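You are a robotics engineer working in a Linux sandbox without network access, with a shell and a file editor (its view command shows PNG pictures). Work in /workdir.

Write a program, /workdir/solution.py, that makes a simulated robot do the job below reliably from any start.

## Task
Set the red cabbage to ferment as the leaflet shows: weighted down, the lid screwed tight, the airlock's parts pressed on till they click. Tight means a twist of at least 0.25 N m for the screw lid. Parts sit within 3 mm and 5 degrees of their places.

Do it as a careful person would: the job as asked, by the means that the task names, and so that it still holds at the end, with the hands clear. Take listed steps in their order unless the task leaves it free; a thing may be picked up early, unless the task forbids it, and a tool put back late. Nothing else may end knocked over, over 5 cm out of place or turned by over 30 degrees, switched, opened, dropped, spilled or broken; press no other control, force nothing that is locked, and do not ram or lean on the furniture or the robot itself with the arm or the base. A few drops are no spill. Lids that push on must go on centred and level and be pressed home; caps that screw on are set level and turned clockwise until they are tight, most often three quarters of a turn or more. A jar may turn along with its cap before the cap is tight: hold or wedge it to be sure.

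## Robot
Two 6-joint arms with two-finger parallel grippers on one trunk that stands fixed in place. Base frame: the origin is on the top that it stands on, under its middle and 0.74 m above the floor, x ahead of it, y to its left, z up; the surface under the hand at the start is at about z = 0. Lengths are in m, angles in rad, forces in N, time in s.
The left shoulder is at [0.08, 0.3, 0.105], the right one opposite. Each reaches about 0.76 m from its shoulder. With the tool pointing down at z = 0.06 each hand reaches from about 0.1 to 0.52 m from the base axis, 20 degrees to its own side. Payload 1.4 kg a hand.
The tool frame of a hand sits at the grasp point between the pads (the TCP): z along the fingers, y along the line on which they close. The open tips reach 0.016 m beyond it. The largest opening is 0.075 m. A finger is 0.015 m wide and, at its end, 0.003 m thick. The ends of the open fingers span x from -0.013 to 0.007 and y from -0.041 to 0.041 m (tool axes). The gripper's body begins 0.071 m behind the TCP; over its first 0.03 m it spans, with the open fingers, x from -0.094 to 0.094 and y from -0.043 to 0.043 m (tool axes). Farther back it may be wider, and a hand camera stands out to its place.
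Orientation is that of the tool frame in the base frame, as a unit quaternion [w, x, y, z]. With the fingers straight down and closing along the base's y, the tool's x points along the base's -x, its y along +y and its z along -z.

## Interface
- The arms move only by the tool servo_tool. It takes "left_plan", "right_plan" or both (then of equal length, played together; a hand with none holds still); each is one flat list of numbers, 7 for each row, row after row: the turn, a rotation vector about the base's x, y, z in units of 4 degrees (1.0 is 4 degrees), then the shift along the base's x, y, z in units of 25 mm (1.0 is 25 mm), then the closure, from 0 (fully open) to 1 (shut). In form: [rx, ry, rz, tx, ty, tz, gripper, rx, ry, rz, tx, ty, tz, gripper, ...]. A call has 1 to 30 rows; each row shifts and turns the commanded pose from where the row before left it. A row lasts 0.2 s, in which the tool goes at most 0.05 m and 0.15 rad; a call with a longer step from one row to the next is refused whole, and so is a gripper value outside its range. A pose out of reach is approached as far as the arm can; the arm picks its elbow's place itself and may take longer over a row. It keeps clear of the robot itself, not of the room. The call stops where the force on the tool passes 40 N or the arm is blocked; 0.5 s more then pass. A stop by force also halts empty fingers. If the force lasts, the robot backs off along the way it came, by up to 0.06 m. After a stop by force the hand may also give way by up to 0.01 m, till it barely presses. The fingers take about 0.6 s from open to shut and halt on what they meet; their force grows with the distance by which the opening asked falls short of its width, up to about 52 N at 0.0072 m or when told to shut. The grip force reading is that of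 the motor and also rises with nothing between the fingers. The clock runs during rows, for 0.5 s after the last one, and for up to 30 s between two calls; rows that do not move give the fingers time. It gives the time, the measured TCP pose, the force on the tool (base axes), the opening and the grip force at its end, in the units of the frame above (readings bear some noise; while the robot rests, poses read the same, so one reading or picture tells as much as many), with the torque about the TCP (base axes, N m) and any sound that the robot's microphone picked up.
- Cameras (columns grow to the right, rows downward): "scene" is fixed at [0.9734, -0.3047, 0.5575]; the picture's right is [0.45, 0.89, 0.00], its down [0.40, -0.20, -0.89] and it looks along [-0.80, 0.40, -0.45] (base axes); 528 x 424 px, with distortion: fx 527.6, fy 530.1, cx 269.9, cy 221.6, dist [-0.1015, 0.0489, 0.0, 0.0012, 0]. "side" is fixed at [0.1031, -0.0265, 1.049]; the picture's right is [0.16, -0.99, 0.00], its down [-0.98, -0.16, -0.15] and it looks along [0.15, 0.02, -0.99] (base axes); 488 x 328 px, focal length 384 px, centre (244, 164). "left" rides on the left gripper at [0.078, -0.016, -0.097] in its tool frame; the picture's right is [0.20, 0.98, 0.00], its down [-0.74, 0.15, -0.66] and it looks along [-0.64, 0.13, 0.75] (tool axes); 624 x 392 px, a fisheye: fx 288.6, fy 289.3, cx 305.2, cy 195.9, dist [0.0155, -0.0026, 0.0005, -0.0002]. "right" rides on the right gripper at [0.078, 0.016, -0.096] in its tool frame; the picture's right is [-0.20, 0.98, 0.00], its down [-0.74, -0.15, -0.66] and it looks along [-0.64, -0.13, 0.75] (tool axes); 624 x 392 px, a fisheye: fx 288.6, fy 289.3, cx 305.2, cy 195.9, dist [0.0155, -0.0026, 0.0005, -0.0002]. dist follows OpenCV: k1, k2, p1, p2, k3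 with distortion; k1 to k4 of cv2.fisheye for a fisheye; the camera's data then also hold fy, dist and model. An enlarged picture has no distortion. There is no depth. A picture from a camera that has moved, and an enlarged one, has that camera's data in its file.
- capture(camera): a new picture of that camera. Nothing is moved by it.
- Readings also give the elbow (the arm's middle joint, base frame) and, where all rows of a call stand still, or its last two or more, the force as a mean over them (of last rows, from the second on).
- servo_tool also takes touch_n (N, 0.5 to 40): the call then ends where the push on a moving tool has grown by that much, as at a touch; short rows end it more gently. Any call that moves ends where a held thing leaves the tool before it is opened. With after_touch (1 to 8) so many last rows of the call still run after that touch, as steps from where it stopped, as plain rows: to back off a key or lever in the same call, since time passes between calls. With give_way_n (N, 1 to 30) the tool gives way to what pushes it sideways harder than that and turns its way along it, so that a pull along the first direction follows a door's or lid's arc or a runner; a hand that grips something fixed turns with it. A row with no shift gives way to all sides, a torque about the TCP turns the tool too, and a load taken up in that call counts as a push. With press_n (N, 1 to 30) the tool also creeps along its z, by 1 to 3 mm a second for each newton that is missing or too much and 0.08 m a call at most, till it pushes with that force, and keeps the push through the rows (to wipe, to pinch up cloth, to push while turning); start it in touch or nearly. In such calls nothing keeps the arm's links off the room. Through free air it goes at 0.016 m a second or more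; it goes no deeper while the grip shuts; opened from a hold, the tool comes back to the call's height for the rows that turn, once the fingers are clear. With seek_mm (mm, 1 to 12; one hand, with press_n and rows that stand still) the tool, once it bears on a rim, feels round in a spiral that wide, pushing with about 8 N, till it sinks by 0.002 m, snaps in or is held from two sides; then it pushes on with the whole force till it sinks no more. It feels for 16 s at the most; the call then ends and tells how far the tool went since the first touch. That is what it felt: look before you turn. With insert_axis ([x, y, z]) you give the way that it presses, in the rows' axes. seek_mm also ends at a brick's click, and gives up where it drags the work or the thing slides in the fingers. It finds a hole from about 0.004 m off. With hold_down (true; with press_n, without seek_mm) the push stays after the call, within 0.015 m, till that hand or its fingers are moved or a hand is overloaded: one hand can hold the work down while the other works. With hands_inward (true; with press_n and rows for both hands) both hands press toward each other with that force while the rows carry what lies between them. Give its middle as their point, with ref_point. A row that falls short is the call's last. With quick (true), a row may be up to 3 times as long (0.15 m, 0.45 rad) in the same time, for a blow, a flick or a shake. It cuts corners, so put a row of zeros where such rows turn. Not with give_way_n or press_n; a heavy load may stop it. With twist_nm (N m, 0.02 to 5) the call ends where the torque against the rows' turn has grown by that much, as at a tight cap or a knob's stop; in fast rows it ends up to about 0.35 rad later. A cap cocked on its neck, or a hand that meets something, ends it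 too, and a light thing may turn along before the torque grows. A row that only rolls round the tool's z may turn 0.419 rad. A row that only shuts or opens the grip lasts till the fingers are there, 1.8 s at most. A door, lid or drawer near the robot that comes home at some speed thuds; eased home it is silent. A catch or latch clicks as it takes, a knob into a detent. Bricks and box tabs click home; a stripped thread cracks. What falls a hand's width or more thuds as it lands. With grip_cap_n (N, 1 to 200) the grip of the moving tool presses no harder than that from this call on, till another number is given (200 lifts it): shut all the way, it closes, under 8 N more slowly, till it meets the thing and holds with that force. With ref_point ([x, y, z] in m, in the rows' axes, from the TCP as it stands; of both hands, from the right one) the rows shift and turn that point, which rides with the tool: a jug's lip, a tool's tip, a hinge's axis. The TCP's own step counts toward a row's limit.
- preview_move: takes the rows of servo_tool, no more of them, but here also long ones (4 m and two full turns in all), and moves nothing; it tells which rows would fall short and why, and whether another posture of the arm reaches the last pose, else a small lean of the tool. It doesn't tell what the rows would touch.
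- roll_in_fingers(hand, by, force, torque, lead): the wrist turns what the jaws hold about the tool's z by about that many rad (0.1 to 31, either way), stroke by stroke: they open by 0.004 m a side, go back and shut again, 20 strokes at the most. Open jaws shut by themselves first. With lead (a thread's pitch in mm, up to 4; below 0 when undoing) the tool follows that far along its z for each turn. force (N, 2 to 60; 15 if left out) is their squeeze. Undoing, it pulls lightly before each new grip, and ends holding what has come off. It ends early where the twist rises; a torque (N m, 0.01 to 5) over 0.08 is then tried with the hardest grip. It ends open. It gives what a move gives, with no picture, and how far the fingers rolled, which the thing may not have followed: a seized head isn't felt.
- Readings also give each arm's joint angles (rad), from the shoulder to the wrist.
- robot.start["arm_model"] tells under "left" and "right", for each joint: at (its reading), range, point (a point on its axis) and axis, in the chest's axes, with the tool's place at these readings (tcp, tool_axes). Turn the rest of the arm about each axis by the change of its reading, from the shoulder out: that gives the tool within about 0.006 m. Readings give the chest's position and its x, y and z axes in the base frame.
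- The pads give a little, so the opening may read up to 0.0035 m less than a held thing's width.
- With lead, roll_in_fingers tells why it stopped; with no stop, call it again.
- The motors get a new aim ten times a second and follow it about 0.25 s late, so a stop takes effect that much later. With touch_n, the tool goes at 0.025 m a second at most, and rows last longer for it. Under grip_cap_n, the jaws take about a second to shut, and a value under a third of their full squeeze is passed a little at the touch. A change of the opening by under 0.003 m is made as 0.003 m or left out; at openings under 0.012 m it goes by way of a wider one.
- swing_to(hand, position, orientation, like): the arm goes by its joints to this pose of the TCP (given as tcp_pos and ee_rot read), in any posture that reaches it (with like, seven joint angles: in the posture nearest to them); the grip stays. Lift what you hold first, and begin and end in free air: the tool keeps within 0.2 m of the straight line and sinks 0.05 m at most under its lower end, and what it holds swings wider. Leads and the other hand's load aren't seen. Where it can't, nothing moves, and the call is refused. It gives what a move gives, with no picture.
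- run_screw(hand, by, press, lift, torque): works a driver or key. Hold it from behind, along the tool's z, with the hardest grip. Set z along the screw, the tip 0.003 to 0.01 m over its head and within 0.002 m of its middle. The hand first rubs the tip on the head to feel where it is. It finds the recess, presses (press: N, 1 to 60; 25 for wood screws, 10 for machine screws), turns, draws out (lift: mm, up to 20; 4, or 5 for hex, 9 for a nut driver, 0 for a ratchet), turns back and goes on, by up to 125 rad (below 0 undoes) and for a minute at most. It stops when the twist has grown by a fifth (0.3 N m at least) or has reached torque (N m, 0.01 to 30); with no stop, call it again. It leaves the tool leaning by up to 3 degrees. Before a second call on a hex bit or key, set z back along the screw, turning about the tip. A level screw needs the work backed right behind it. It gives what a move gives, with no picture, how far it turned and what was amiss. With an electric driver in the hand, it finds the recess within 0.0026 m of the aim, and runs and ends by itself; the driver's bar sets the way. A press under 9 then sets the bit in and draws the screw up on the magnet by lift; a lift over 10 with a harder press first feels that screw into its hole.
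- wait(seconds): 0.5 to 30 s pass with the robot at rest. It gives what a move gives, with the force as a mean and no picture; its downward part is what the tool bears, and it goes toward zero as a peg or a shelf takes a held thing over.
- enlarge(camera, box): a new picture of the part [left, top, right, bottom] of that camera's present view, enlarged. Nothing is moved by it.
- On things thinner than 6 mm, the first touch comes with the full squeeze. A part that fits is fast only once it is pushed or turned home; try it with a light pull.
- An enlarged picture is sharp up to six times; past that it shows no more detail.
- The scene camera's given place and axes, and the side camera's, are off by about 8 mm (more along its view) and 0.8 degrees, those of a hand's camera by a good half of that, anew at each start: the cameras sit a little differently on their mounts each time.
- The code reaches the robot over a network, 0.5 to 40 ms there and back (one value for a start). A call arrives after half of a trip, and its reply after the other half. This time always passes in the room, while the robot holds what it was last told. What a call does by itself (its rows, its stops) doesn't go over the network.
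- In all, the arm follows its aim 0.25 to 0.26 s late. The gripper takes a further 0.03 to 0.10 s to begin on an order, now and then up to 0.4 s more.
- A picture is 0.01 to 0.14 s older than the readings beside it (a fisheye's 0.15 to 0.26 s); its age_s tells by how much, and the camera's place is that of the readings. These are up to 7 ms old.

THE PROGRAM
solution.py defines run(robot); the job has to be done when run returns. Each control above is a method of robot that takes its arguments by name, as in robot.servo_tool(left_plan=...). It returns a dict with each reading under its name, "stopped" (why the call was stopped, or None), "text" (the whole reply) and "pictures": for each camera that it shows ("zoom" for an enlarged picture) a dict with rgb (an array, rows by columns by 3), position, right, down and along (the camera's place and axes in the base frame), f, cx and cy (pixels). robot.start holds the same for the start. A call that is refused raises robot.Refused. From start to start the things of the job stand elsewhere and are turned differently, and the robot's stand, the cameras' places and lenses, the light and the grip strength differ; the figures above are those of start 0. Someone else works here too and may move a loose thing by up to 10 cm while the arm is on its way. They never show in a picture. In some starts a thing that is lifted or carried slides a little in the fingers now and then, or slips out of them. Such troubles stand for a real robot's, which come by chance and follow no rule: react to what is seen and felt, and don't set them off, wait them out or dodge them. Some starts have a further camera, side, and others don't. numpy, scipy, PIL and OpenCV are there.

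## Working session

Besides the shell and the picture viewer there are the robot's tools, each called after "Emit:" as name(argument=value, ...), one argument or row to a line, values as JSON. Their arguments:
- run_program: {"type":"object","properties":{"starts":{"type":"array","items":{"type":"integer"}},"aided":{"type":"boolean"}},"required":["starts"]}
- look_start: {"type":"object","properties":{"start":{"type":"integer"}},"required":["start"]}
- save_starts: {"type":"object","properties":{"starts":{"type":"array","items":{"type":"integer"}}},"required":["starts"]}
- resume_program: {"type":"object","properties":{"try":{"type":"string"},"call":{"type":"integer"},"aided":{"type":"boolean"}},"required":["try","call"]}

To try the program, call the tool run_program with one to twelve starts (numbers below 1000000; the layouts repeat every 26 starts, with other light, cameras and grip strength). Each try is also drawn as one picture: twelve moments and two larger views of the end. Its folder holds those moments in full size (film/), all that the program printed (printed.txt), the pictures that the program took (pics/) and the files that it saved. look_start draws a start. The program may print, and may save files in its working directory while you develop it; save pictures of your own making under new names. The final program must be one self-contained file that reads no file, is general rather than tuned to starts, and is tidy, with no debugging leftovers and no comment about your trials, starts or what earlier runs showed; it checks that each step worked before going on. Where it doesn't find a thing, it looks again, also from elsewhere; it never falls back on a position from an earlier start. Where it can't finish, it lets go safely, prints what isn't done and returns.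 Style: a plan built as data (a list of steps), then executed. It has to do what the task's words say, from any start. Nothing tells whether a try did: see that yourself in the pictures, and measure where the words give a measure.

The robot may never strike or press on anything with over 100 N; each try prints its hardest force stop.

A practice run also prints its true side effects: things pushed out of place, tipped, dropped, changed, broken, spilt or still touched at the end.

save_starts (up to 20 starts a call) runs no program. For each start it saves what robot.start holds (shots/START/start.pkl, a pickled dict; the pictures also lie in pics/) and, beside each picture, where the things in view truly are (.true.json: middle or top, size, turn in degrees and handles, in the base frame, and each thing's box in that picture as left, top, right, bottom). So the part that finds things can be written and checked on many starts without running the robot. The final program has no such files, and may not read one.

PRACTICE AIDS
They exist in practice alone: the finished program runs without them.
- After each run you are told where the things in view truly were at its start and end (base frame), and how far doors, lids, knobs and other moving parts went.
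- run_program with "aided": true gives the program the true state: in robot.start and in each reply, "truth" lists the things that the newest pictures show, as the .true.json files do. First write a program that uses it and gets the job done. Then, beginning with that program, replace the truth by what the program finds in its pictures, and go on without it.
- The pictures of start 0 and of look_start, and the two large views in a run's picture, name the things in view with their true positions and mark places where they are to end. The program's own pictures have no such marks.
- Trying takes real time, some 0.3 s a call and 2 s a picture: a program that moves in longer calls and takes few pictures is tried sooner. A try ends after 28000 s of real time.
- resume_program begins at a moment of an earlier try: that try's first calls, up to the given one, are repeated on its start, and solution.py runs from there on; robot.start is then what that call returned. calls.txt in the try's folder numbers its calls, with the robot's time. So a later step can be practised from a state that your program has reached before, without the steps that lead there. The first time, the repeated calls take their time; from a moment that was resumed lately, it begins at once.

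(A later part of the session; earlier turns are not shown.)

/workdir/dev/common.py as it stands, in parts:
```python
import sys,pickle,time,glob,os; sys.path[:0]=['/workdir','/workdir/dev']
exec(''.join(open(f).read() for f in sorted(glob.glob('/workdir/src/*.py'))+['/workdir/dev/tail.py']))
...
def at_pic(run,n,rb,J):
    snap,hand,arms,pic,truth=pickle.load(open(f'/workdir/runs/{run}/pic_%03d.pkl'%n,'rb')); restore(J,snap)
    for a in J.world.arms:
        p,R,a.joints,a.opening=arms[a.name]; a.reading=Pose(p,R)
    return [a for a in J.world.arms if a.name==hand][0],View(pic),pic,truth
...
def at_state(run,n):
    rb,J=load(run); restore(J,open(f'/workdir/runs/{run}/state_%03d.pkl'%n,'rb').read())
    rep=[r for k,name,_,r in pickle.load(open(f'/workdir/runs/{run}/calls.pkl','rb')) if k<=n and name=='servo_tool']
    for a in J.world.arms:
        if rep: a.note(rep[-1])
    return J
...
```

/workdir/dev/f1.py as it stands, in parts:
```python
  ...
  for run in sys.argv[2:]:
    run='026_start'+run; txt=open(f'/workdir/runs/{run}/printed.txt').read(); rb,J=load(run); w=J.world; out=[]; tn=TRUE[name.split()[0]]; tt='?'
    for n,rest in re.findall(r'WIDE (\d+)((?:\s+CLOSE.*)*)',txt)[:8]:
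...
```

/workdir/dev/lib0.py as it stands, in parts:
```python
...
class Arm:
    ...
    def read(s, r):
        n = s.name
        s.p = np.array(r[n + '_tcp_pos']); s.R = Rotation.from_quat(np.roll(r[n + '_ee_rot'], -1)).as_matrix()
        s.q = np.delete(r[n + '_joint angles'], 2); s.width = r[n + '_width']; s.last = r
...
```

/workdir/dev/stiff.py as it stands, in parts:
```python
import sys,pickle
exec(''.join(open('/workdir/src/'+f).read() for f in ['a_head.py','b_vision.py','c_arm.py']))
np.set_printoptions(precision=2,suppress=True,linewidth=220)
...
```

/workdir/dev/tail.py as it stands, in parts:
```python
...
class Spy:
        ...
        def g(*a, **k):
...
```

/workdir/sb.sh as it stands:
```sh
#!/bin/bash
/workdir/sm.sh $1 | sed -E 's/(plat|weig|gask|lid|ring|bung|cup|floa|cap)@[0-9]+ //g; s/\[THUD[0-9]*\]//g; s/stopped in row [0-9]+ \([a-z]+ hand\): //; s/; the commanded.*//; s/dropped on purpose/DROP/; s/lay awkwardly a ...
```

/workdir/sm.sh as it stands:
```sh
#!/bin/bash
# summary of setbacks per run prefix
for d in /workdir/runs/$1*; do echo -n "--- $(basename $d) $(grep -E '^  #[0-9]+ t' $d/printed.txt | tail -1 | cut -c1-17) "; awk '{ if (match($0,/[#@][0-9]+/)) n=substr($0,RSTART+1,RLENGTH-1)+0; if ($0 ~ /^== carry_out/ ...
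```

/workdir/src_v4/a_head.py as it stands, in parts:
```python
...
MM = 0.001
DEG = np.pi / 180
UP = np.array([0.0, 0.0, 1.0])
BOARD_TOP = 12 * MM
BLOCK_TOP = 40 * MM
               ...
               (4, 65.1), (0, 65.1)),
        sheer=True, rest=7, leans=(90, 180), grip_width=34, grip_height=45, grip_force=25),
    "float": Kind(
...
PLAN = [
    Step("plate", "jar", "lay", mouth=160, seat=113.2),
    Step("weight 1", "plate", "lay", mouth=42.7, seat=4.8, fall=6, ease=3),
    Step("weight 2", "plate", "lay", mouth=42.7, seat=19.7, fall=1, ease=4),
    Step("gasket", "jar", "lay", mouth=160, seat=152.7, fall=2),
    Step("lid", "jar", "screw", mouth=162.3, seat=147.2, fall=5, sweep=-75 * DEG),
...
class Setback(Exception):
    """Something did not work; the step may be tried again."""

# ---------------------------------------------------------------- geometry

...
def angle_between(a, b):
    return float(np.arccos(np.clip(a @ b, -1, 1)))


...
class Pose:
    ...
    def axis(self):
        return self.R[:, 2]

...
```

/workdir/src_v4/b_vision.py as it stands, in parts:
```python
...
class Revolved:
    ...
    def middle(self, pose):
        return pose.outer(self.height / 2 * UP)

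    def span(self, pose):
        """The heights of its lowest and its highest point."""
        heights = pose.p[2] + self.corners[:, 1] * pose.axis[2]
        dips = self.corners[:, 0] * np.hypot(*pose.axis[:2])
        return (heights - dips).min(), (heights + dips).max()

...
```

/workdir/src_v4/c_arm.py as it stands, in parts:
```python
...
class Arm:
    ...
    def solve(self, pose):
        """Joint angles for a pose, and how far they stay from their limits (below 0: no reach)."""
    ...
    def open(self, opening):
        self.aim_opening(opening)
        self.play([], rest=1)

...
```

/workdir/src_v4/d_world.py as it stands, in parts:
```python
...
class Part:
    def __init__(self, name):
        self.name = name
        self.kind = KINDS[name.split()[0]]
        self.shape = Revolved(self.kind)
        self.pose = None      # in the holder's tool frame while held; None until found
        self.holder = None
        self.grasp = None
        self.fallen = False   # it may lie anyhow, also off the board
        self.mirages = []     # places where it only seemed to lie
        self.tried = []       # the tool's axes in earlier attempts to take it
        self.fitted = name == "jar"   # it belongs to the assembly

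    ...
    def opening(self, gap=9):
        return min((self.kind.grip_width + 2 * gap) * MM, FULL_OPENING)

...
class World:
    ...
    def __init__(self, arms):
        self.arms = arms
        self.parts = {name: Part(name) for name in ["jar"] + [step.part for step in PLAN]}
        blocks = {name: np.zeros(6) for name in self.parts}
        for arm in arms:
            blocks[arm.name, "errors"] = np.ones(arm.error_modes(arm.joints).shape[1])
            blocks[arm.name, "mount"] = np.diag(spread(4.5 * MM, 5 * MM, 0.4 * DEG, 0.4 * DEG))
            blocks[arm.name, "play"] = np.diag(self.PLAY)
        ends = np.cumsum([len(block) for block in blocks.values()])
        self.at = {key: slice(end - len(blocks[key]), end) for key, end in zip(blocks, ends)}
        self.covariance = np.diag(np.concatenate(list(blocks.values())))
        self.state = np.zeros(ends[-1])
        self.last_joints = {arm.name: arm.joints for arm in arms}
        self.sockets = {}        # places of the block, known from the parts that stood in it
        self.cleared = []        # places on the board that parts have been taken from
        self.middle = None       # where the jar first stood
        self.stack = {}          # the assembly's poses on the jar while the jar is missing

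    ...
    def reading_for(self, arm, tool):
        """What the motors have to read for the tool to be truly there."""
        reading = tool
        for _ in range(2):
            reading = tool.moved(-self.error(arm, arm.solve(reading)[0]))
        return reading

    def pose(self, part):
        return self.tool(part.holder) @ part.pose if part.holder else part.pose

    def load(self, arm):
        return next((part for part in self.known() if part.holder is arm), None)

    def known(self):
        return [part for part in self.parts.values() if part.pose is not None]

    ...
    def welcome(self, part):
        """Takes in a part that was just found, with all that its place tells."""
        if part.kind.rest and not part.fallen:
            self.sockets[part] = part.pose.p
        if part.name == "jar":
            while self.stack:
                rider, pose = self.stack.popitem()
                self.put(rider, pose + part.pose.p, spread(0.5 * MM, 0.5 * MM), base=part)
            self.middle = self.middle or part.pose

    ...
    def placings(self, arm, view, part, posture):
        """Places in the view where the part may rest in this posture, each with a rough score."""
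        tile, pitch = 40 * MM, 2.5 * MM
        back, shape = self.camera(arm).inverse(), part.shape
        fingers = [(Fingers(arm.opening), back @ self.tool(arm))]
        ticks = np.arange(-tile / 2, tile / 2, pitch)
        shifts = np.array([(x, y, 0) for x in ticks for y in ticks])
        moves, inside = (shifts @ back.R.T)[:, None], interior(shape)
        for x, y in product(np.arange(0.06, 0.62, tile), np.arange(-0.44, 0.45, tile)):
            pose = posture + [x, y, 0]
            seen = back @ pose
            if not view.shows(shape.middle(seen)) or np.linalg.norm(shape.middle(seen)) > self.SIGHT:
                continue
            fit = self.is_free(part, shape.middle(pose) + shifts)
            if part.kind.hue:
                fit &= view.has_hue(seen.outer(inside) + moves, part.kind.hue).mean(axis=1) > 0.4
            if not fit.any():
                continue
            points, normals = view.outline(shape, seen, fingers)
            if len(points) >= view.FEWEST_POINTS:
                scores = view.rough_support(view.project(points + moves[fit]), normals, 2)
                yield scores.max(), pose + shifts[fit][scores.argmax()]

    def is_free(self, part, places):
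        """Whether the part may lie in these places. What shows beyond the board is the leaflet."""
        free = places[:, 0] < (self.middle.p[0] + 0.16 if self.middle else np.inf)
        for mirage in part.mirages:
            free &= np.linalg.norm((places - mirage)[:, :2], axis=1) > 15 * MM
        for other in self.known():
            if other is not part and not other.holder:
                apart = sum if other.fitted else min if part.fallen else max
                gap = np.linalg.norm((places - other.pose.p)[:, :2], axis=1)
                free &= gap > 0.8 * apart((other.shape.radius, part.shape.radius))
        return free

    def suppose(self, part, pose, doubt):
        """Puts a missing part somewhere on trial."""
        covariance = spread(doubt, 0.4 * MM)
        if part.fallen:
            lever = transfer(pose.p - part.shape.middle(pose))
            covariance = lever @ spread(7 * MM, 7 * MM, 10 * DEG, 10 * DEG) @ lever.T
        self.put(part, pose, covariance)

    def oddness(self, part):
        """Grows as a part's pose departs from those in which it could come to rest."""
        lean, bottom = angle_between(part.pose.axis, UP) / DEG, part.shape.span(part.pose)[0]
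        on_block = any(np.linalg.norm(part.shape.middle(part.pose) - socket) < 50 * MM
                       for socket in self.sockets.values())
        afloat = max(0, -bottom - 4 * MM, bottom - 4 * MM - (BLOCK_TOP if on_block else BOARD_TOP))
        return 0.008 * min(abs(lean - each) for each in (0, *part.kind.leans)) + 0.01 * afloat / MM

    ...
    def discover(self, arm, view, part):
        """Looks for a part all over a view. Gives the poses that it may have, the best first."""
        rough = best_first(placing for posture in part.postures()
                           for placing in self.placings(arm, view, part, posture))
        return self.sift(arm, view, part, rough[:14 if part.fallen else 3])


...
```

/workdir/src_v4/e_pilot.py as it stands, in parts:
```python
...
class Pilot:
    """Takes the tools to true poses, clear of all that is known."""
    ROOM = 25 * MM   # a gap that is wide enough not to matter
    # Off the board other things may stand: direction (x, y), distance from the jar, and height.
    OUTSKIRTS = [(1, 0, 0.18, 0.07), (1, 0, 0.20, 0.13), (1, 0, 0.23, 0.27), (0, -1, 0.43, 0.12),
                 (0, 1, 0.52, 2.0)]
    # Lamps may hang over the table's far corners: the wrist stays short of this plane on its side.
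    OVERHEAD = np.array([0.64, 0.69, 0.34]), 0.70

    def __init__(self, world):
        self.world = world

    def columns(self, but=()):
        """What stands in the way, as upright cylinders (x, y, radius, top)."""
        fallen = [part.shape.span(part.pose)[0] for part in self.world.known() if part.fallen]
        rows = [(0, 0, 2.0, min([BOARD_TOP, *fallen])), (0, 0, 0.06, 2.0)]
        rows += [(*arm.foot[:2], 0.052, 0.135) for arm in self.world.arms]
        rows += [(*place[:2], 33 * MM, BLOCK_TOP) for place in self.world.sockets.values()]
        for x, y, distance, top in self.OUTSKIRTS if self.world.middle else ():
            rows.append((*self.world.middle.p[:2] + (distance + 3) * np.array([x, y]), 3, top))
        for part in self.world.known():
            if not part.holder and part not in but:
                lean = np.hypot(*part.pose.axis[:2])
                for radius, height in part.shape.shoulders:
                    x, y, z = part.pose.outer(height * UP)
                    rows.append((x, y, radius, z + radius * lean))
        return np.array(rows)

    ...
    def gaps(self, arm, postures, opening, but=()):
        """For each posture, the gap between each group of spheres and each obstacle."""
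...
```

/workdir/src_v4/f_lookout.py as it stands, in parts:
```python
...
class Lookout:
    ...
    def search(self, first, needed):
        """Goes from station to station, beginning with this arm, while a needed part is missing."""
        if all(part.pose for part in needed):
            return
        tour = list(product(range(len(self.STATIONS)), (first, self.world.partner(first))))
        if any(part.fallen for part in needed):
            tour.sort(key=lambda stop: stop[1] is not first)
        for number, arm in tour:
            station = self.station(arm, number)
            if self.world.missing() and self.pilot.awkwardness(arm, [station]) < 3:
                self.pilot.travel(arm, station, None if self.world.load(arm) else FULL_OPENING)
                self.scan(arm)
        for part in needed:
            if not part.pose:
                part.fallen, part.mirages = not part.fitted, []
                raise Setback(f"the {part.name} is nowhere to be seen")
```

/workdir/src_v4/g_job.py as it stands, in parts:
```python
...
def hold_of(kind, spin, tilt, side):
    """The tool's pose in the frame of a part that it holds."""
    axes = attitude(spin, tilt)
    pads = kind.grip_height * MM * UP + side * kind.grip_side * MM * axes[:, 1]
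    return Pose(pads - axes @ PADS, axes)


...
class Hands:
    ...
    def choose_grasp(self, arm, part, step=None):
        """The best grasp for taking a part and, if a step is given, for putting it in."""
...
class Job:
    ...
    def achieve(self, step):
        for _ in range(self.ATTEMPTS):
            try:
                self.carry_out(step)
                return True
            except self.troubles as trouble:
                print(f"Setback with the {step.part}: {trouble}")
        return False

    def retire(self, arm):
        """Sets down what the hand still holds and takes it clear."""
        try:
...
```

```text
truly, at the end (base frame, m): red cabbage jar middle [0.271, 0.05, 0.092], turned -86.0 degrees; press plate middle [0.27, 0.05, 0.146], turned -113.0 degrees; stoneware weight middle [0.27, 0.051, 0.151], turned -133.0 degrees; stoneware weight middle [0.27, 0.051, 0.136], turned -135.0 degrees; silicone gasket middle [0.27, 0.049, 0.17], turned -132.0 degrees; month ring middle [0.271, 0.05, 0.184], turned -153.0 degrees; airlock float middle [0.27, 0.051, 0.248], turned -27.0 degrees; screw lid middle [0.271, 0.05, 0.181], turned -176.0 degrees; rubber bung middle [0.27, 0.05, 0.202], turned 174.0 degrees; airlock cup middle [0.27, 0.05, 0.232], turned -15.0 degrees; airlock cap middle [0.27, 0.049, 0.266], turned 9.0 degrees; airlock block middle [0.186, -0.204, 0.026], turned -86.0 degrees; blue t-shirt middle [0.249, -0.528, 0.044], its own corners (two of the hem, then the upper outer ends) [[0.258, -0.622, 0.003], [0.231, -0.518, 0.002], [0.378, -0.609, 0.012], [0.19, -0.597, 0.001]], the middle of its top edge [0.282, -0.418, 0.005], 12% lying open; beech work board middle [0.272, 0.018, 0.006], turned -86.0 degrees; cabbage leaflet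 middle [0.579, -0.069, 0.133], turned -88.0 degrees
                                                                                                                                                                                                                                                                                                                                                                                                                                                                                                                                                                                                                                                                                                                                                                                                                                                                                                                                                                                                                                                                                                                                                                                                                                                                                                                                                                                                                                                                                                                                                                                                                                                                                                                                                                                                                                                                                                                                                                                                                                                                                                                                                                                                                                                                                                                                                                                                                                           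                                                                                                                                                       .

start 65: the program ran to its end; ended at 2985 s after 801 calls; force stops 0; side effects: none; picture: runs/028_start65/film.png
truly, at the start (base frame, m): red cabbage jar middle [0.332, 0.086, 0.092], turned -85.0 degrees; press plate middle [0.397, 0.207, 0.034], turned -85.0 degrees; stoneware weight middle [0.404, 0.316, 0.02], turned -85.0 degrees; stoneware weight middle [0.319, 0.309, 0.02], turned -85.0 degrees; silicone gasket middle [0.247, 0.194, 0.017], turned -85.0 degrees; month ring middle [0.228, 0.303, 0.017], turned -85.0 degrees; airlock float middle [0.334, -0.215, 0.028], turned -85.0 degrees; screw lid middle [0.425, -0.161, 0.034], turned -85.0 degrees; rubber bung middle [0.249, -0.146, 0.039], turned -85.0 degrees; airlock cup middle [0.254, -0.203, 0.056], turned -85.0 degrees; airlock cap middle [0.322, -0.135, 0.018], turned -85.0 degrees; airlock block middle [0.252, -0.176, 0.026], turned -85.0 degrees; blue t-shirt middle [0.299, -0.478, 0.044], its own corners (two of the hem, then the upper outer ends) [[0.308, -0.572, 0.003], [0.281, -0.468, 0.002], [0.428, -0.559, 0.012], [0.24, -0.547, 0.001]], the middle of its top edge [0.332, -0.368, 0.005], 12% lying open; beech work board middle [0.335, 0.054, 0.006], turned -85.0 degrees; folded blue t-shirt middle [0.617, -0.461, 0.009], turned -1.0 degrees; folded blue t-shirt middle [0.622, -0.478, 0.029], turned 1.0 degrees
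truly, at the end (base frame, m): red cabbage jar middle [0.332, 0.085, 0.092], turned -90.0 degrees; press plate middle [0.333, 0.085, 0.146], turned -114.0 degrees; stoneware weight middle [0.334, 0.085, 0.151], turned -125.0 degrees; stoneware weight middle [0.334, 0.084, 0.136], turned -106.0 degrees; silicone gasket middle [0.331, 0.086, 0.17], turned -73.0 degrees; month ring middle [0.333, 0.086, 0.184], turned -165.0 degrees; airlock float middle [0.334, -0.215, 0.028], turned -85.0 degrees; screw lid middle [0.332, 0.085, 0.181], turned 126.0 degrees; rubber bung middle [0.332, 0.085, 0.202], turned -155.0 degrees; airlock cup middle [0.263, -0.35, 0.017], turned 19.0 degrees; airlock cap middle [0.322, -0.135, 0.018], turned -85.0 degrees; airlock block middle [0.254, -0.173, 0.026], turned -84.0 degrees; blue t-shirt middle [0.299, -0.478, 0.043], its own corners (two of the hem, then the upper outer ends) [[0.308, -0.572, 0.004], [0.281, -0.468, 0.002], [0.429, -0.558, 0.012], [0.24, -0.547, 0.001]], the middle of its top edge [0.332, -0.367, 0.004], 12% lying open; beech work board middle [0.335, 0.054, 0.006], turned -85.0 degrees
                                                                                                                                                                                                                                                                                                                                                                                                                                                                                                                                                                                                                                                                                                                                                                                                                                                                                                                                                                                                                                                                                                                                                                                                                                                                                    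                                                                                                                                                                                                                                                                                                                                                                                                                                                                                                                                                                                                                                                                                                                                                                                                                                                                                                                                                                                                                                                                                                                                                                                                                                                                                                              .

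start 66: the program ran to its end; ended at 696 s after 509 calls; force stops 0; side effects: none; picture: runs/028_start66/film.png
truly, at the start (base frame, m): red cabbage jar middle [0.31, 0.049, 0.092], turned -91.0 degrees; press plate middle [0.386, 0.164, 0.034], turned -91.0 degrees; stoneware weight middle [0.404, 0.271, 0.02], turned -91.0 degrees; stoneware weight middle [0.319, 0.272, 0.02], turned -91.0 degrees; silicone gasket middle [0.236, 0.165, 0.017], turned -91.0 degrees; month ring middle [0.227, 0.275, 0.017], turned -91.0 degrees; airlock float middle [0.281, -0.25, 0.028], turned -91.0 degrees; screw lid middle [0.377, -0.205, 0.034], turned -91.0 degrees; rubber bung middle [0.203, -0.174, 0.039], turned -91.0 degrees; airlock cup middle [0.203, -0.23, 0.056], turned -91.0 degrees; airlock cap middle [0.277, -0.169, 0.018], turned -91.0 degrees; airlock block middle [0.203, -0.204, 0.026], turned -91.0 degrees; blue t-shirt middle [0.249, -0.528, 0.044], its own corners (two of the hem, then the upper outer ends) [[0.258, -0.622, 0.003], [0.231, -0.518, 0.002], [0.378, -0.609, 0.012], [0.19, -0.597, 0.001]], the middle of its top edge [0.282, -0.418, 0.005], 12% lying open; folded blue t-shirt middle [0.567, -0.511, 0.009], turned -1.0 degrees; folded blue t-shirt middle [0.572, -0.528, 0.029], turned 1.0 degrees; beech work board middle [0.309, 0.017, 0.006], turned -91.0 degrees
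truly, at the end (base frame, m): red cabbage jar middle [0.307, 0.05, 0.092], turned -94.0 degrees; press plate middle [0.306, 0.05, 0.146], turned -137.0 degrees; stoneware weight middle [0.306, 0.049, 0.151], turned -138.0 degrees; stoneware weight middle [0.306, 0.049, 0.136], turned -135.0 degrees; silicone gasket middle [0.307, 0.05, 0.17], turned -79.0 degrees; month ring middle [0.308, 0.05, 0.184], turned -159.0 degrees; airlock float middle [0.308, 0.051, 0.247], turned -37.0 degrees; screw lid middle [0.307, 0.05, 0.181], turned 133.0 degrees; rubber bung middle [0.307, 0.05, 0.202], turned -43.0 degrees; airlock cup middle [0.307, 0.05, 0.231], turned 166.0 degrees; airlock cap middle [0.307, 0.05, 0.264], turned -29.0 degrees; airlock block middle [0.205, -0.199, 0.026], turned -90.0 degrees; blue t-shirt middle [0.249, -0.528, 0.044], its own corners (two of the hem, then the upper outer ends) [[0.258, -0.622, 0.003], [0.231, -0.518, 0.002], [0.378, -0.609, 0.012], [0.19, -0.597, 0.001]], the middle of its top edge [0.282, -0.418, 0.005], 12% lying open; beech work board middle [0.309, 0.017, 0.006], turned -91.0 degrees; cabbage leaflet middle [0.577, 0.01, 0.133], turned -88.0 degrees
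                                                                                                                                                                                                                                                                                                                                                                                                                                                                                                                                                                                                                                                                                                                                                                                                                                                                                                                                                                                                                                                                                                                                                                                                                                                                                                                                                                                                                                                                                                                                                                                                                                                                                                                                                                                                                                                                                                                                                                                                                                                                                                                                                                                                                                                                                                                                                                                                                                                                                                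                                                                                                  .

start 67: the program ran to its end; ended at 3520 s after 874 calls; force stops 0; side effects: none; picture: runs/028_start67/film.png
truly, at the start (base frame, m): red cabbage jar middle [0.282, 0.052, 0.092], turned -88.0 degrees; press plate middle [0.352, 0.17, 0.034], turned -88.0 degrees; stoneware weight middle [0.365, 0.278, 0.02], turned -88.0 degrees; stoneware weight middle [0.28, 0.275, 0.02], turned -88.0 degrees; silicone gasket middle [0.202, 0.163, 0.017], turned -88.0 degrees; month ring middle [0.188, 0.273, 0.017], turned -88.0 degrees; airlock float middle [0.269, -0.249, 0.028], turned -88.0 degrees; screw lid middle [0.362, -0.199, 0.034], turned -88.0 degrees; rubber bung middle [0.187, -0.176, 0.039], turned -88.0 degrees; airlock cup middle [0.189, -0.233, 0.056], turned -88.0 degrees; airlock cap middle [0.261, -0.168, 0.018], turned -88.0 degrees; airlock block middle [0.188, -0.206, 0.026], turned -88.0 degrees; blue t-shirt middle [0.249, -0.528, 0.044], its own corners (two of the hem, then the upper outer ends) [[0.258, -0.622, 0.003], [0.231, -0.518, 0.002], [0.378, -0.609, 0.012], [0.19, -0.597, 0.001]], the middle of its top edge [0.282, -0.418, 0.005], 12% lying open; cabbage leaflet middle [0.595, -0.073, 0.133], turned -89.0 degrees; folded blue t-shirt middle [0.567, -0.511, 0.009], turned -1.0 degrees; folded blue t-shirt middle [0.572, -0.528, 0.029], turned 1.0 degrees
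truly, at the end (base frame, m): red cabbage jar middle [0.283, 0.051, 0.092], turned -90.0 degrees; press plate middle [0.284, 0.051, 0.146], turned -115.0 degrees; stoneware weight middle [0.283, 0.051, 0.151], turned -139.0 degrees; stoneware weight middle [0.284, 0.05, 0.136], turned -127.0 degrees; silicone gasket middle [0.283, 0.052, 0.17], turned -120.0 degrees; month ring middle [0.284, 0.052, 0.184], turned -165.0 degrees; airlock float middle [0.27, -0.251, 0.028], turned -87.0 degrees; screw lid middle [0.283, 0.051, 0.181], turned 178.0 degrees; rubber bung middle [0.283, 0.051, 0.202], turned 76.0 degrees; airlock cup middle [0.486, -0.298, 0.017], turned 176.0 degrees; airlock cap middle [0.262, -0.167, 0.018], turned -89.0 degrees; airlock block middle [0.191, -0.201, 0.026], turned -87.0 degrees; blue t-shirt middle [0.249, -0.528, 0.044], its own corners (two of the hem, then the upper outer ends) [[0.258, -0.622, 0.003], [0.231, -0.518, 0.002], [0.378, -0.609, 0.012], [0.19, -0.597, 0.001]], the middle of its top edge [0.282, -0.418, 0.005], 12% lying open; beech work board middle [0.283, 0.02, 0.006], turned -88.0 degrees; cabbage leaflet middle [0.595, -0.073, 0.133], turned -89.0 degrees
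                                                                                                                                                                                                                                                                                                                                                                                                                                                                                                                                                                                                                                                                                                                                                                                                                                                                                                                                                                                                                                                                                                                                                                                                                                                                                                                                                                                                                                                                                                                                                                                                                                                                                                                                                                                                                                                                                                                                                                                                                                                                                                                                                                                                                                                                                                                                                                                                                                                                                                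                                                                                                  .

start 68: the program ran to its end; ended at 719 s after 562 calls; force stops 0; side effects: none; picture: runs/028_start68/film.png
truly, at the start (base frame, m): red cabbage jar middle [0.299, 0.079, 0.092], turned -87.0 degrees; press plate middle [0.368, 0.197, 0.034], turned -87.0 degrees; stoneware weight middle [0.38, 0.306, 0.02], turned -87.0 degrees; stoneware weight middle [0.296, 0.302, 0.02], turned -87.0 degrees; silicone gasket middle [0.218, 0.191, 0.017], turned -87.0 degrees; month ring middle [0.204, 0.3, 0.017], turned -87.0 degrees; airlock float middle [0.287, -0.222, 0.028], turned -87.0 degrees; screw lid middle [0.38, -0.171, 0.034], turned -87.0 degrees; rubber bung middle [0.205, -0.149, 0.039], turned -87.0 degrees; airlock cup middle [0.207, -0.206, 0.056], turned -87.0 degrees; airlock cap middle [0.278, -0.141, 0.018], turned -87.0 degrees; blue t-shirt middle [0.299, -0.478, 0.044], its own corners (two of the hem, then the upper outer ends) [[0.308, -0.572, 0.003], [0.281, -0.468, 0.002], [0.428, -0.559, 0.012], [0.24, -0.547, 0.001]], the middle of its top edge [0.332, -0.368, 0.005], 12% lying open; airlock block middle [0.206, -0.179, 0.026], turned -87.0 degrees; beech work board middle [0.3, 0.047, 0.006], turned -87.0 degrees; folded blue t-shirt middle [0.617, -0.461, 0.009], turned -1.0 degrees; folded blue t-shirt middle [0.622, -0.478, 0.029], turned 1.0 degrees
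truly, at the end (base frame, m): red cabbage jar middle [0.295, 0.08, 0.092], turned -95.0 degrees; press plate middle [0.295, 0.078, 0.146], turned -113.0 degrees; stoneware weight middle [0.295, 0.078, 0.151], turned -139.0 degrees; stoneware weight middle [0.295, 0.078, 0.136], turned -114.0 degrees; silicone gasket middle [0.295, 0.08, 0.17], turned -86.0 degrees; month ring middle [0.295, 0.08, 0.184], turned -139.0 degrees; airlock float middle [0.296, 0.079, 0.247], turned -78.0 degrees; screw lid middle [0.295, 0.08, 0.181], turned 137.0 degrees; rubber bung middle [0.295, 0.08, 0.202], turned 127.0 degrees; airlock cup middle [0.295, 0.08, 0.231], turned -20.0 degrees; airlock cap middle [0.295, 0.08, 0.264], turned -138.0 degrees; airlock block middle [0.208, -0.174, 0.026], turned -87.0 degrees; blue t-shirt middle [0.299, -0.478, 0.044], its own corners (two of the hem, then the upper outer ends) [[0.308, -0.572, 0.003], [0.281, -0.468, 0.002], [0.428, -0.559, 0.012], [0.24, -0.547, 0.001]], the middle of its top edge [0.332, -0.368, 0.005], 12% lying open; beech work board middle [0.3, 0.048, 0.006], turned -87.0 degrees; cabbage leaflet middle [0.607, 0.065, 0.133], turned -80.0 degrees
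                                                                                                                                                                                                                                                                                                                                                                                                                                                                                                                                                                                                                                                                                                                                                                                                                                                                                                                                                                                                                                                                                                                                                                                                                                                                                                                                                                                                                                                                                                                                                                                                                                                                                                                                                                                                                                                                                                                                                                                                                                                                                                                                                                                                                                                                                                                                                                                                                                                                                                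                                                                                                  .

start 69: the program ran to its end; ended at 663 s after 496 calls; force stops 0; side effects: none; picture: runs/028_start69/film.png
truly, at the start (base frame, m): red cabbage jar middle [0.294, 0.076, 0.092], turned -87.0 degrees; press plate middle [0.363, 0.195, 0.034], turned -87.0 degrees; stoneware weight middle [0.374, 0.303, 0.02], turned -87.0 degrees; stoneware weight middle [0.289, 0.299, 0.02], turned -87.0 degrees; silicone gasket middle [0.213, 0.187, 0.017], turned -87.0 degrees; month ring middle [0.197, 0.296, 0.017], turned -87.0 degrees; airlock float middle [0.284, -0.225, 0.028], turned -87.0 degrees; screw lid middle [0.377, -0.174, 0.034], turned -87.0 degrees; rubber bung middle [0.201, -0.153, 0.039], turned -87.0 degrees; airlock cup middle [0.204, -0.21, 0.056], turned -87.0 degrees; airlock cap middle [0.275, -0.144, 0.018], turned -87.0 degrees; blue t-shirt middle [0.299, -0.428, 0.044], its own corners (two of the hem, then the upper outer ends) [[0.308, -0.522, 0.003], [0.281, -0.418, 0.002], [0.428, -0.509, 0.012], [0.24, -0.497, 0.001]], the middle of its top edge [0.332, -0.318, 0.005], 12% lying open; airlock block middle [0.203, -0.183, 0.026], turned -87.0 degrees; cabbage leaflet middle [0.599, 0.104, 0.133], turned -93.0 degrees; folded blue t-shirt middle [0.622, -0.428, 0.029], turned 1.0 degrees; folded blue t-shirt middle [0.617, -0.411, 0.009], turned -1.0 degrees
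truly, at the end (base frame, m): red cabbage jar middle [0.293, 0.075, 0.092], turned -88.0 degrees; press plate middle [0.292, 0.075, 0.146], turned -133.0 degrees; stoneware weight middle [0.292, 0.074, 0.151], turned -131.0 degrees; stoneware weight middle [0.292, 0.074, 0.136], turned -131.0 degrees; silicone gasket middle [0.293, 0.076, 0.17], turned -145.0 degrees; month ring middle [0.293, 0.075, 0.184], turned -167.0 degrees; airlock float middle [0.294, 0.075, 0.247], turned -71.0 degrees; screw lid middle [0.293, 0.075, 0.181], turned -180.0 degrees; rubber bung middle [0.293, 0.075, 0.202], turned 84.0 degrees; airlock cup middle [0.293, 0.075, 0.231], turned -28.0 degrees; airlock cap middle [0.293, 0.075, 0.264], turned 7.0 degrees; airlock block middle [0.205, -0.181, 0.026], turned -86.0 degrees; blue t-shirt middle [0.299, -0.428, 0.044], its own corners (two of the hem, then the upper outer ends) [[0.308, -0.522, 0.003], [0.281, -0.418, 0.002], [0.428, -0.509, 0.012], [0.24, -0.497, 0.001]], the middle of its top edge [0.332, -0.318, 0.005], 12% lying open; beech work board middle [0.295, 0.044, 0.006], turned -87.0 degrees; cabbage leaflet middle [0.599, 0.104, 0.133], turned -93.0 degrees
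                                                                                                                                                                                                                                                                                                                                                                                                                                                                                                                                                                                                                                                                                                                                                                                                                                                                                                                                                                                                                                                                                                                                                                                                                                                                                                                                                                                                                                                                                                                                                                                                                                                                                                                                                                                                                                                                                                                                                                                                                                                                                                                                                                                                                                                                                                                                                                                                                                                                                                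                                                                                                  .

start 70: the program ran to its end; ended at 753 s after 570 calls; force stops 0; side effects: none; picture: runs/028_start70/film.png
truly, at the start (base frame, m): red cabbage jar middle [0.368, 0.057, 0.092], turned -89.0 degrees; press plate middle [0.442, 0.173, 0.034], turned -89.0 degrees; stoneware weight middle [0.457, 0.281, 0.02], turned -89.0 degrees; stoneware weight middle [0.372, 0.28, 0.02], turned -89.0 degrees; silicone gasket middle [0.292, 0.171, 0.017], turned -89.0 degrees; month ring middle [0.28, 0.281, 0.017], turned -89.0 degrees; airlock float middle [0.348, -0.243, 0.028], turned -89.0 degrees; screw lid middle [0.442, -0.196, 0.034], turned -89.0 degrees; rubber bung middle [0.267, -0.169, 0.039], turned -89.0 degrees; airlock cup middle [0.268, -0.226, 0.056], turned -89.0 degrees; airlock cap middle [0.341, -0.162, 0.018], turned -89.0 degrees; airlock block middle [0.268, -0.199, 0.026], turned -89.0 degrees; blue t-shirt middle [0.299, -0.528, 0.044], its own corners (two of the hem, then the upper outer ends) [[0.308, -0.622, 0.003], [0.281, -0.518, 0.002], [0.428, -0.609, 0.012], [0.24, -0.597, 0.001]], the middle of its top edge [0.332, -0.418, 0.005], 12% lying open; beech work board middle [0.369, 0.025, 0.006], turned -89.0 degrees; cabbage leaflet middle [0.63, -0.049, 0.133], turned -87.0 degrees; folded blue t-shirt middle [0.617, -0.511, 0.009], turned -1.0 degrees
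truly, at the end (base frame, m): red cabbage jar middle [0.368, 0.056, 0.092], turned -88.0 degrees; press plate middle [0.367, 0.057, 0.146], turned -112.0 degrees; stoneware weight middle [0.368, 0.057, 0.151], turned -124.0 degrees; stoneware weight middle [0.367, 0.057, 0.136], turned -112.0 degrees; silicone gasket middle [0.368, 0.056, 0.17], turned -95.0 degrees; month ring middle [0.367, 0.056, 0.184], turned -139.0 degrees; airlock float middle [0.369, 0.056, 0.247], turned -52.0 degrees; screw lid middle [0.368, 0.056, 0.181], turned -176.0 degrees; rubber bung middle [0.368, 0.056, 0.202], turned 1.0 degrees; airlock cup middle [0.368, 0.056, 0.231], turned 66.0 degrees; airlock cap middle [0.368, 0.056, 0.264], turned -2.0 degrees; airlock block middle [0.271, -0.198, 0.026], turned -87.0 degrees; blue t-shirt middle [0.299, -0.528, 0.044], its own corners (two of the hem, then the upper outer ends) [[0.308, -0.622, 0.003], [0.281, -0.518, 0.002], [0.428, -0.609, 0.012], [0.24, -0.597, 0.001]], the middle of its top edge [0.332, -0.418, 0.005], 12% lying open; beech work board middle [0.369, 0.025, 0.006], turned -89.0 degrees
                                                                                                                                                                                                                                                                                                                                                                                                                                                                                                                                                                                                                                                                                                                                                                                                                                                                                                                                                                                                                                                                                                                                                                                                                                                                                         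                                                                                                                                                                                                                                                                                                                                                                                                                                                                                                                                                                                                                                                                                                                                                                                                                                                                                                                                                                                                                                                                                                                                                                                                                                                                                                         .

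start 71: the program ran to its end; ended at 3023 s after 811 calls; force stops 0; side effects: none; picture: runs/028_start71/film.png
truly, at the start (base frame, m): red cabbage jar middle [0.294, 0.079, 0.092], turned -90.0 degrees; press plate middle [0.368, 0.194, 0.034], turned -90.0 degrees; stoneware weight middle [0.385, 0.302, 0.02], turned -90.0 degrees; stoneware weight middle [0.3, 0.302, 0.02], turned -90.0 degrees; silicone gasket middle [0.218, 0.193, 0.017], turned -90.0 degrees; month ring middle [0.208, 0.303, 0.017], turned -90.0 degrees; airlock float middle [0.271, -0.221, 0.028], turned -90.0 degrees; screw lid middle [0.365, -0.175, 0.034], turned -90.0 degrees; rubber bung middle [0.191, -0.146, 0.039], turned -90.0 degrees; airlock cup middle [0.192, -0.203, 0.056], turned -90.0 degrees; airlock cap middle [0.265, -0.14, 0.018], turned -90.0 degrees; blue t-shirt middle [0.299, -0.478, 0.044], its own corners (two of the hem, then the upper outer ends) [[0.308, -0.572, 0.003], [0.281, -0.468, 0.002], [0.428, -0.559, 0.012], [0.24, -0.547, 0.001]], the middle of its top edge [0.332, -0.368, 0.005], 12% lying open; airlock block middle [0.191, -0.176, 0.026], turned -90.0 degrees; beech work board middle [0.294, 0.047, 0.006], turned -90.0 degrees; folded blue t-shirt middle [0.617, -0.461, 0.009], turned -1.0 degrees; folded blue t-shirt middle [0.622, -0.478, 0.029], turned 1.0 degrees
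truly, at the end (base frame, m): red cabbage jar middle [0.293, 0.079, 0.092], turned -97.0 degrees; press plate middle [0.293, 0.079, 0.146], turned -137.0 degrees; stoneware weight middle [0.292, 0.079, 0.151], turned -141.0 degrees; stoneware weight middle [0.293, 0.078, 0.136], turned -140.0 degrees; silicone gasket middle [0.293, 0.08, 0.17], turned -73.0 degrees; month ring middle [0.293, 0.079, 0.184], turned 179.0 degrees; airlock float middle [0.271, -0.221, 0.028], turned -90.0 degrees; screw lid middle [0.293, 0.079, 0.181], turned 123.0 degrees; rubber bung middle [0.293, 0.079, 0.203], turned -158.0 degrees; airlock cup middle [0.165, -0.335, 0.017], turned 177.0 degrees; airlock cap middle [0.265, -0.14, 0.018], turned -90.0 degrees; airlock block middle [0.194, -0.172, 0.026], turned -90.0 degrees; blue t-shirt middle [0.299, -0.478, 0.044], its own corners (two of the hem, then the upper outer ends) [[0.308, -0.572, 0.003], [0.281, -0.468, 0.002], [0.428, -0.559, 0.012], [0.24, -0.547, 0.001]], the middle of its top edge [0.332, -0.368, 0.005], 12% lying open; beech work board middle [0.294, 0.047, 0.006], turned -90.0 degrees; cabbage leaflet middle [0.577, -0.028, 0.133], turned -91.0 degrees
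                                                                                                                                                                                                                                                                                                                                                                                                                                                                                                                                                                                                                                                                                                                                                                                                                                                                                                                                                                                                                                                                                                                                                                                                                                                                                                                                                                                                                                                                                                                                                                                                                                                                                                                                                                                                                                                                                                                                                                                                                                                                                                                                                                                                                                                                                                                                                                                                                                                                                                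                                                                                                  .
```

```bash
cd /workdir && ./sb.sh 028 | sed -E 's/( ![!0-9]+ [a-z]+ is nowhere to be seen)+/ NOWHERE+/g' && rm -rf src_v4 && cp -r src src_v4; for s in 63 65 67 71; do echo $s; grep -E "cup ok" runs/028_start$s/printed.txt | tail -2 | sed -E 's/tw\[[^]]*\]\[[^]]*\]//' | tr -s ' '; done
```

```text
--- 028_start62 #806 t1455/2855 !!151 lid has moved !!310 DROP bung !!335 bung awkward !!340 bung has moved !!431 DROP float !!438 no hand reaches float NOWHERE+ !!511 no hand reaches float NOWHERE+ !!584 no hand reaches float NOWHERE+ !!657 no hand reaches float NOWHERE+ !!730 no hand reaches float NOWHERE+ !!802 no hand reaches float Not done: float, cap
--- 028_start63 #893 t3381/6513 !!97 DROP weight 2 !!183 lid is caught on jar !!339 DROP bung !!360 bung awkward !!386 bung is caught on lid !!432 DROP cup NOWHERE+ Not done: cup, float, cap
--- 028_start64 #566 t747/1659 !!140 gasket sits askew on jar !!289 ring awkward !!301 DROP ring !!351 DROP bung !!377 bung awkward !!383 bung has moved !!468 DROP float !!488 float awkward !!493 float has moved Done.
--- 028_start65 #801 t2985/5835 !!68 DROP weight 1 !!315 DROP bung !!336 bung awkward !!342 bung has moved !!394 DROP cup !!406 no hand reaches cup NOWHERE+ !!484 no hand reaches cup NOWHERE+ !!561 no hand reaches cup NOWHERE+ !!639 no hand reaches cup NOWHERE+ !!718 no hand reaches cup NOWHERE+ !!797 no hand reaches cup Not done: cup, float, cap
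--- 028_start66 #509 t696/1550 !!32 DROP plate !!304 DROP bung !!361 DROP cup !!383 cup awkward !!416 cup has not clicked !!472 cap has moved Done.
--- 028_start67 #874 t3520/6746 !!163 lid is caught on jar !!305 DROP bung !!326 bung awkward !!330 bung has moved !!381 DROP cup NOWHERE+ Not done: cup, float, cap
--- 028_start68 #562 t719/1640 !!66 DROP weight 1 !!271 ring is not where it was !!317 DROP bung !!339 bung awkward !!344 bung has moved !!367 bung is caught on lid !!381 bung is caught on lid !!405 bung has not clicked !!484 DROP float Done.
--- 028_start69 #496 t663/1536 !!38 DROP plate !!309 DROP bung !!330 bung awkward !!337 bung is not where it was !!428 DROP float Done.
--- 028_start70 #570 t753/1711 !!62 DROP weight 1 !!147 gasket is caught on jar !!332 DROP bung !!354 bung awkward !!403 DROP cup !!430 cup awkward !!434 cup has moved !!472 cup has not clicked Done.
--- 028_start71 #811 t3023/5977 !!32 DROP plate !!316 DROP bung !!336 bung awkward !!390 DROP cup !!401 no hand reaches cup NOWHERE+ !!488 no hand reaches cup NOWHERE+ !!567 no hand reaches cup NOWHERE+ !!647 no hand reaches cup NOWHERE+ !!727 no hand reaches cup NOWHERE+ !!807 no hand reaches cup Not done: cup, float, cap
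63
 @422 r cup ok s0.74 x1 at[ 199.9 -194.4 19.1] lean[0. 0.] err[ 2.9 -1.4 -0.4] truetilt 0 yaw -90.0
 @424 r cup ok s0.72 x0 at[ 200. -194. 19.1] lean[0. 0.] err[ 3. -1. -0.4] truetilt 0 yaw -90.0
65
 @714 r cup ok s0.76 x0 at[ 273.6 -381.3 18.8] lean[-18. 54.4] err[-0.9 3.4 1.6] truetilt 90 yaw 19.0
 @793 r cup ok s0.75 x0 at[ 273.6 -380.9 18.8] lean[-17.9 54.4] err[-0.9 3.7 1.6] truetilt 90 yaw 19.0
67
 @374 r cup ok s0.68 x1 at[ 186.6 -233.6 19.1] lean[0. 0.] err[-3.4 -1.6 -0.4] truetilt 0 yaw -88.0
 @376 r cup ok s0.68 x1 at[ 186.2 -231.9 19. ] lean[0. 0.] err[-3.8 0.1 -0.5] truetilt 0 yaw -88.0
71
 @721 r cup ok s0.60 x0 at[ 160.6 -373.8 19.6] lean[ 4.2 57.1] err[-1.8 -2.4 2.3] truetilt 90 yaw 177.0
 @801 r cup ok s0.60 x0 at[ 161.4 -373.4 19.6] lean[ 4.3 57.1] err[-0.9 -2. 2.4] truetilt 90 yaw 177.0
```

```bash
cd /workdir && cat > /tmp/e7.py <<'EOF'
import sys; sys.path.append('/workdir/dev'); from ed import sub
E='e_pilot.py'
sub(E,'''        fallen = [part.shape.span(part.pose)[0] for part in self.world.known() if part.fallen]
        rows = [(0, 0, 2.0, min([BOARD_TOP, *fallen])), (0, 0, 0.06, 2.0)]
''','''        fallen = [part for part in self.world.known() if part.fallen]
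        floor = min([BOARD_TOP] + [part.shape.span(part.pose)[0] for part in fallen])
        rows = [(0, 0, 2.0, floor), (0, 0, 0.06, 2.0)]
''')
sub(E,'''            rows.append((*self.world.middle.p[:2] + (distance + 3) * np.array([x, y]), 3, top))
''','''            middle, outward = self.world.middle.p[:2], np.array([x, y])
            for place in self.world.strays:   # there is room where a part could roll
                distance = max(distance, (place[:2] - middle) @ outward + 0.07)
            rows.append((*middle + (distance + 3) * outward, 3, top))
''')
D='d_world.py'
sub(D,'''        self.middle = None  ''','''        self.strays = []         # places that parts have rolled to
        self.middle = None  ''')
sub(D,'''        if part.kind.rest and not part.fallen:
''','''        if part.fallen:
            self.strays = [part.shape.middle(part.pose)]
        elif part.kind.rest:
''')
EOF
python3 /tmp/e7.py; cd dev; cat > r1.py <<'EOF'
from common import *
for run,n,name in (('027_start53',383,'cup'),('028_start71',399,'cup'),('028_start65',404,'cup'),('028_start62',436,'float')):
    n=max(int(f[-7:-4]) for f in glob.glob(f'/workdir/runs/{run}/state_*.pkl') if int(f[-7:-4])<=n+1)
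    J=at_state(run,n); w=J.world; arm=w.arms[1]; part=w.parts[name]
    if not part.pose: print(run,n,'no pose'); continue
    w.strays=[part.shape.middle(part.pose)]; print(run,(part.shape.middle(part.pose)-arm.foot)*1e3,part.pose.axis)
    rows=[]; N=len(J.pilot.columns([part]))
    for tilt in np.arange(-180,180,10)*DEG:
      for spin in np.arange(0,360,12)*DEG:
        tool=part.pose@hold_of(part.kind,spin,tilt,0)
        if tool.axis[2]>-.45 or abs(tool.R[2,1])>.6: continue
        q,room=arm.solve(w.reading_for(arm,tool)); g=J.pilot.gaps(arm,[q],part.opening(),[part,*w.arms])[0]
        rows.append((min(room*100,g.min()*1e3),tilt/DEG,np.arcsin(tool.R[2,1])/DEG,room*100,g.min()*1e3,*divmod(g.argmin()-2,N),*q))
    print(np.array(sorted(rows,reverse=True)[:4]))
    print([bool(J.hands.choose_grasp(arm,part,s)) for s in ([x for x in PLAN if x.part==name][0],None)])
EOF
python3 r1.py; cd ..; python3 dev/truth.py 028_start63 432 434 cup; ls runs/028_start63/ov_* | sed 's/.*ov_//; s/.jpg//' | awk '$1>432 && $1<460' | tr '\n' ' '
```

```text
027_start53 [100.4 -55.1  20.9] [ 1.   0.1 -0. ]
[[11.4 60.   0.2 33.2 11.4  0.   0.  -0.1  0.1  2.3  1.2  1.8 -0.3]
 [ 7.2 80.  12.2 40.1  7.2  0.   0.  -0.4 -0.1  2.4  1.1  1.5 -0.6]
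 [ 6.9 90.  12.2 44.2  6.9  1.   3.  -0.5 -0.3  2.5  1.   1.4 -0.7]
 [ 6.5 70.  12.2 34.8  6.5  0.   0.  -0.3  0.   2.3  1.1  1.6 -0.5]]
[True, True]
028_start71 [103.7 -39.6  20. ] [ 0.1  1.  -0. ]
[[  6.3 -70.  -12.   27.5   6.3   0.    0.   -0.1  -0.4   2.5   1.2   1.9   1.5]
 [  5.9 -60.  -12.   21.8   5.9   0.    0.    0.1  -0.3   2.5   1.3   2.1   1.7]
 [  5.6  80.   12.   33.    5.6   0.    5.    0.3  -0.3   2.5   1.2   1.7  -1.3]
 [  1.6  80.   24.   25.4   1.6   0.    5.    0.3  -0.    2.4   1.2   1.6  -1.4]]
[False, True]
028_start65 [203.7 -48.6  20.5] [-0.3  0.9 -0. ]
[[ 12.8  80.    0.2  25.8  12.8   0.    0.    0.1  -0.3   2.5   0.9   1.7  -1.8]
 [ 11.  -60.   -0.2  50.6  11.    0.    0.   -0.   -0.3   2.5   0.8   2.    1.2]
 [  7.2  80.   12.2  29.    7.2   0.    0.    0.2  -0.1   2.4   1.    1.7  -1.7]
 [  6.2  70.  -11.8  29.5   6.2   0.    5.    0.3  -0.5   2.7   0.7   1.9  -1.6]]
[False, True]
028_start62 [225.8 -60.9  11.6] [-1. -0.  0.]
[[   6.2 -100.    -0.4   42.8    6.2    0.     0.    -0.2    0.2    2.     1.1    1.6   -0.2]
 [   6.1  -90.    -0.4   57.8    6.1    0.     0.    -0.2    0.1    2.2    0.9    1.5   -0.3]
 [   5.5 -110.    -0.4   27.5    5.5    0.     0.    -0.2    0.4    1.9    1.2    1.6   -0.2]
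 [   5.5  -80.    -0.4   69.2    5.5    0.     0.    -0.3   -0.1    2.3    0.8    1.5   -0.3]]
[False, True]
432 r [ 210.6 -205.8  285.1] F [-1.2, -0.6, -3.8] w39.3 cup[206, -238, 37]t108 ['heard: thud'] 
433 r [ 209.8 -206.5  284.7] F [-0.6, 0.3, -3.5] w0.0 cup[206, -239, 32]t120  
436 437 440 444 447 450 453 456 459 
```

```bash
cd /workdir && cat > /tmp/e8.py <<'EOF'
import sys; sys.path.append('/workdir/dev'); from ed import sub
sub('e_pilot.py','@ outward + 0.07)','@ outward + min(top / 2, 0.07))')
sub('e_pilot.py','(0, -1, 0.43, 0.12)','(0, -1, 0.43, 0.13)')
sub('a_head.py','leans=(90, 180)','leans=(90, 120, 180)')
sub('a_head.py','''# ---------------------------------------------------------------- geometry''','''class Impasse(Exception):
    """Trying again would not help."""


# ---------------------------------------------------------------- geometry''')
D='d_world.py'
sub(D,'''        self.tried = []  ''','''        self.misses = 0       # searches that did not find it
        self.tried = []  ''')
sub(D,'''What shows beyond the board is the leaflet."""
        free = places[:, 0] < (self.middle.p[0] + 0.16 if self.middle else np.inf)
''','''Beyond the board is the leaflet's drawing."""
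        free = places[:, 0] < (self.middle.p[0] + 0.16 + 0.07 * part.misses if self.middle else 1)
''')
sub(D,'''            if part.kind.hue:
                fit &=''','''            if part.fallen and shape.span(pose)[0] > BOARD_TOP:
                fit &= self.is_at_block(shape.middle(pose) + shifts)
            if part.kind.hue:
                fit &=''')
sub(D,'''        on_block = any(np.linalg.norm(part.shape.middle(part.pose) - socket) < 50 * MM
                       for socket in self.sockets.values())
        afloat = max(0, -bottom - 4 * MM, bottom - 4 * MM - (BLOCK_TOP if on_block else BOARD_TOP))
''','''        floor = BLOCK_TOP if self.is_at_block(part.shape.middle(part.pose)) else BOARD_TOP
        afloat = max(0, -bottom - 4 * MM, bottom - floor - 4 * MM)
''')
sub(D,'''    def suppose(self''','''    def is_at_block(self, places):
        return np.any([np.linalg.norm((places - socket)[..., :2], axis=-1) < 40 * MM
                       for socket in self.sockets.values()], axis=0)

    def suppose(self''')
sub('f_lookout.py','''                part.fallen, part.mirages = not part.fitted, []
                raise Setback(f"the {part.name} is nowhere to be seen")''','''                part.fallen, part.mirages, part.misses = not part.fitted, [], part.misses + 1
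                trouble = Setback if part.misses < 3 else Impasse
                raise trouble(f"the {part.name} is nowhere to be seen")''')
sub('g_job.py','''                print(f"Setback with the {step.part}: {trouble}")
''','''                print(f"Setback with the {step.part}: {trouble}")
            except Impasse as impasse:
                print(f"Giving up: {impasse}")
                break
''')
EOF
python3 /tmp/e8.py; cd dev; cat > h2.py <<'EOF'
from common import *
import re
for run,ns,name in (('028_start63',(436,440,444),'cup'),('028_start67',(385,388,391),'cup')):
  txt=open(f'/workdir/runs/{run}/printed.txt').read(); txt=txt[txt.index('T drop '+name):]
  for n in re.findall(r'@(\d+) fingers',txt)[:int(sys.argv[1])]:
    rb,J=load(run); w=J.world; arm,view,pic,truth=at_pic(run,int(n),rb,J); part=w.parts[name]; part.misses=1; t=time.time()
    print(run,n,[((part.shape.middle(p)*1e3).round(),round(angle_between(p.axis,UP)/DEG)) for p in w.discover(arm,view,part)][:2],round(time.time()-t),flush=True)
EOF
export OMP_NUM_THREADS=1; (python3 r1.py | grep True > /tmp/r1.txt &) ; python3 h2.py 6; cat /tmp/r1.txt
```

```text
028_start63 436 [(array([ 208., -241.,   35.]), 120), (array([315., -52.,  43.]), 122)] 17
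028_start63 440 [(array([524., -45.,  36.]), 127), (array([524., -44.,  36.]), 127)] 17
028_start63 444 [(array([ 210., -237.,   36.]), 122)] 20
028_start63 447 [(array([ 208., -236.,   33.]), 120)] 14
028_start63 450 [] 14
028_start63 453 [] 6
028_start67 385 [(array([ 481., -299.,   20.]), 91), (array([ 479., -300.,   21.]), 91)] 18
028_start67 388 [(array([ 182., -216.,   35.]), 119), (array([ 481., -301.,   17.]), 91)] 22
028_start67 391 [] 17
028_start67 395 [(array([ 483., -296.,   20.]), 89), (array([ 482., -296.,   20.]), 89)] 19
028_start67 399 [(array([ 481., -298.,   17.]), 90), (array([ 481., -299.,   17.]), 91)] 12
028_start67 402 [(array([ 481., -299.,   18.]), 90), (array([ 482., -299.,   18.]), 91)] 11
[True, True]
[False, True]
[False, True]
[False, True]
```

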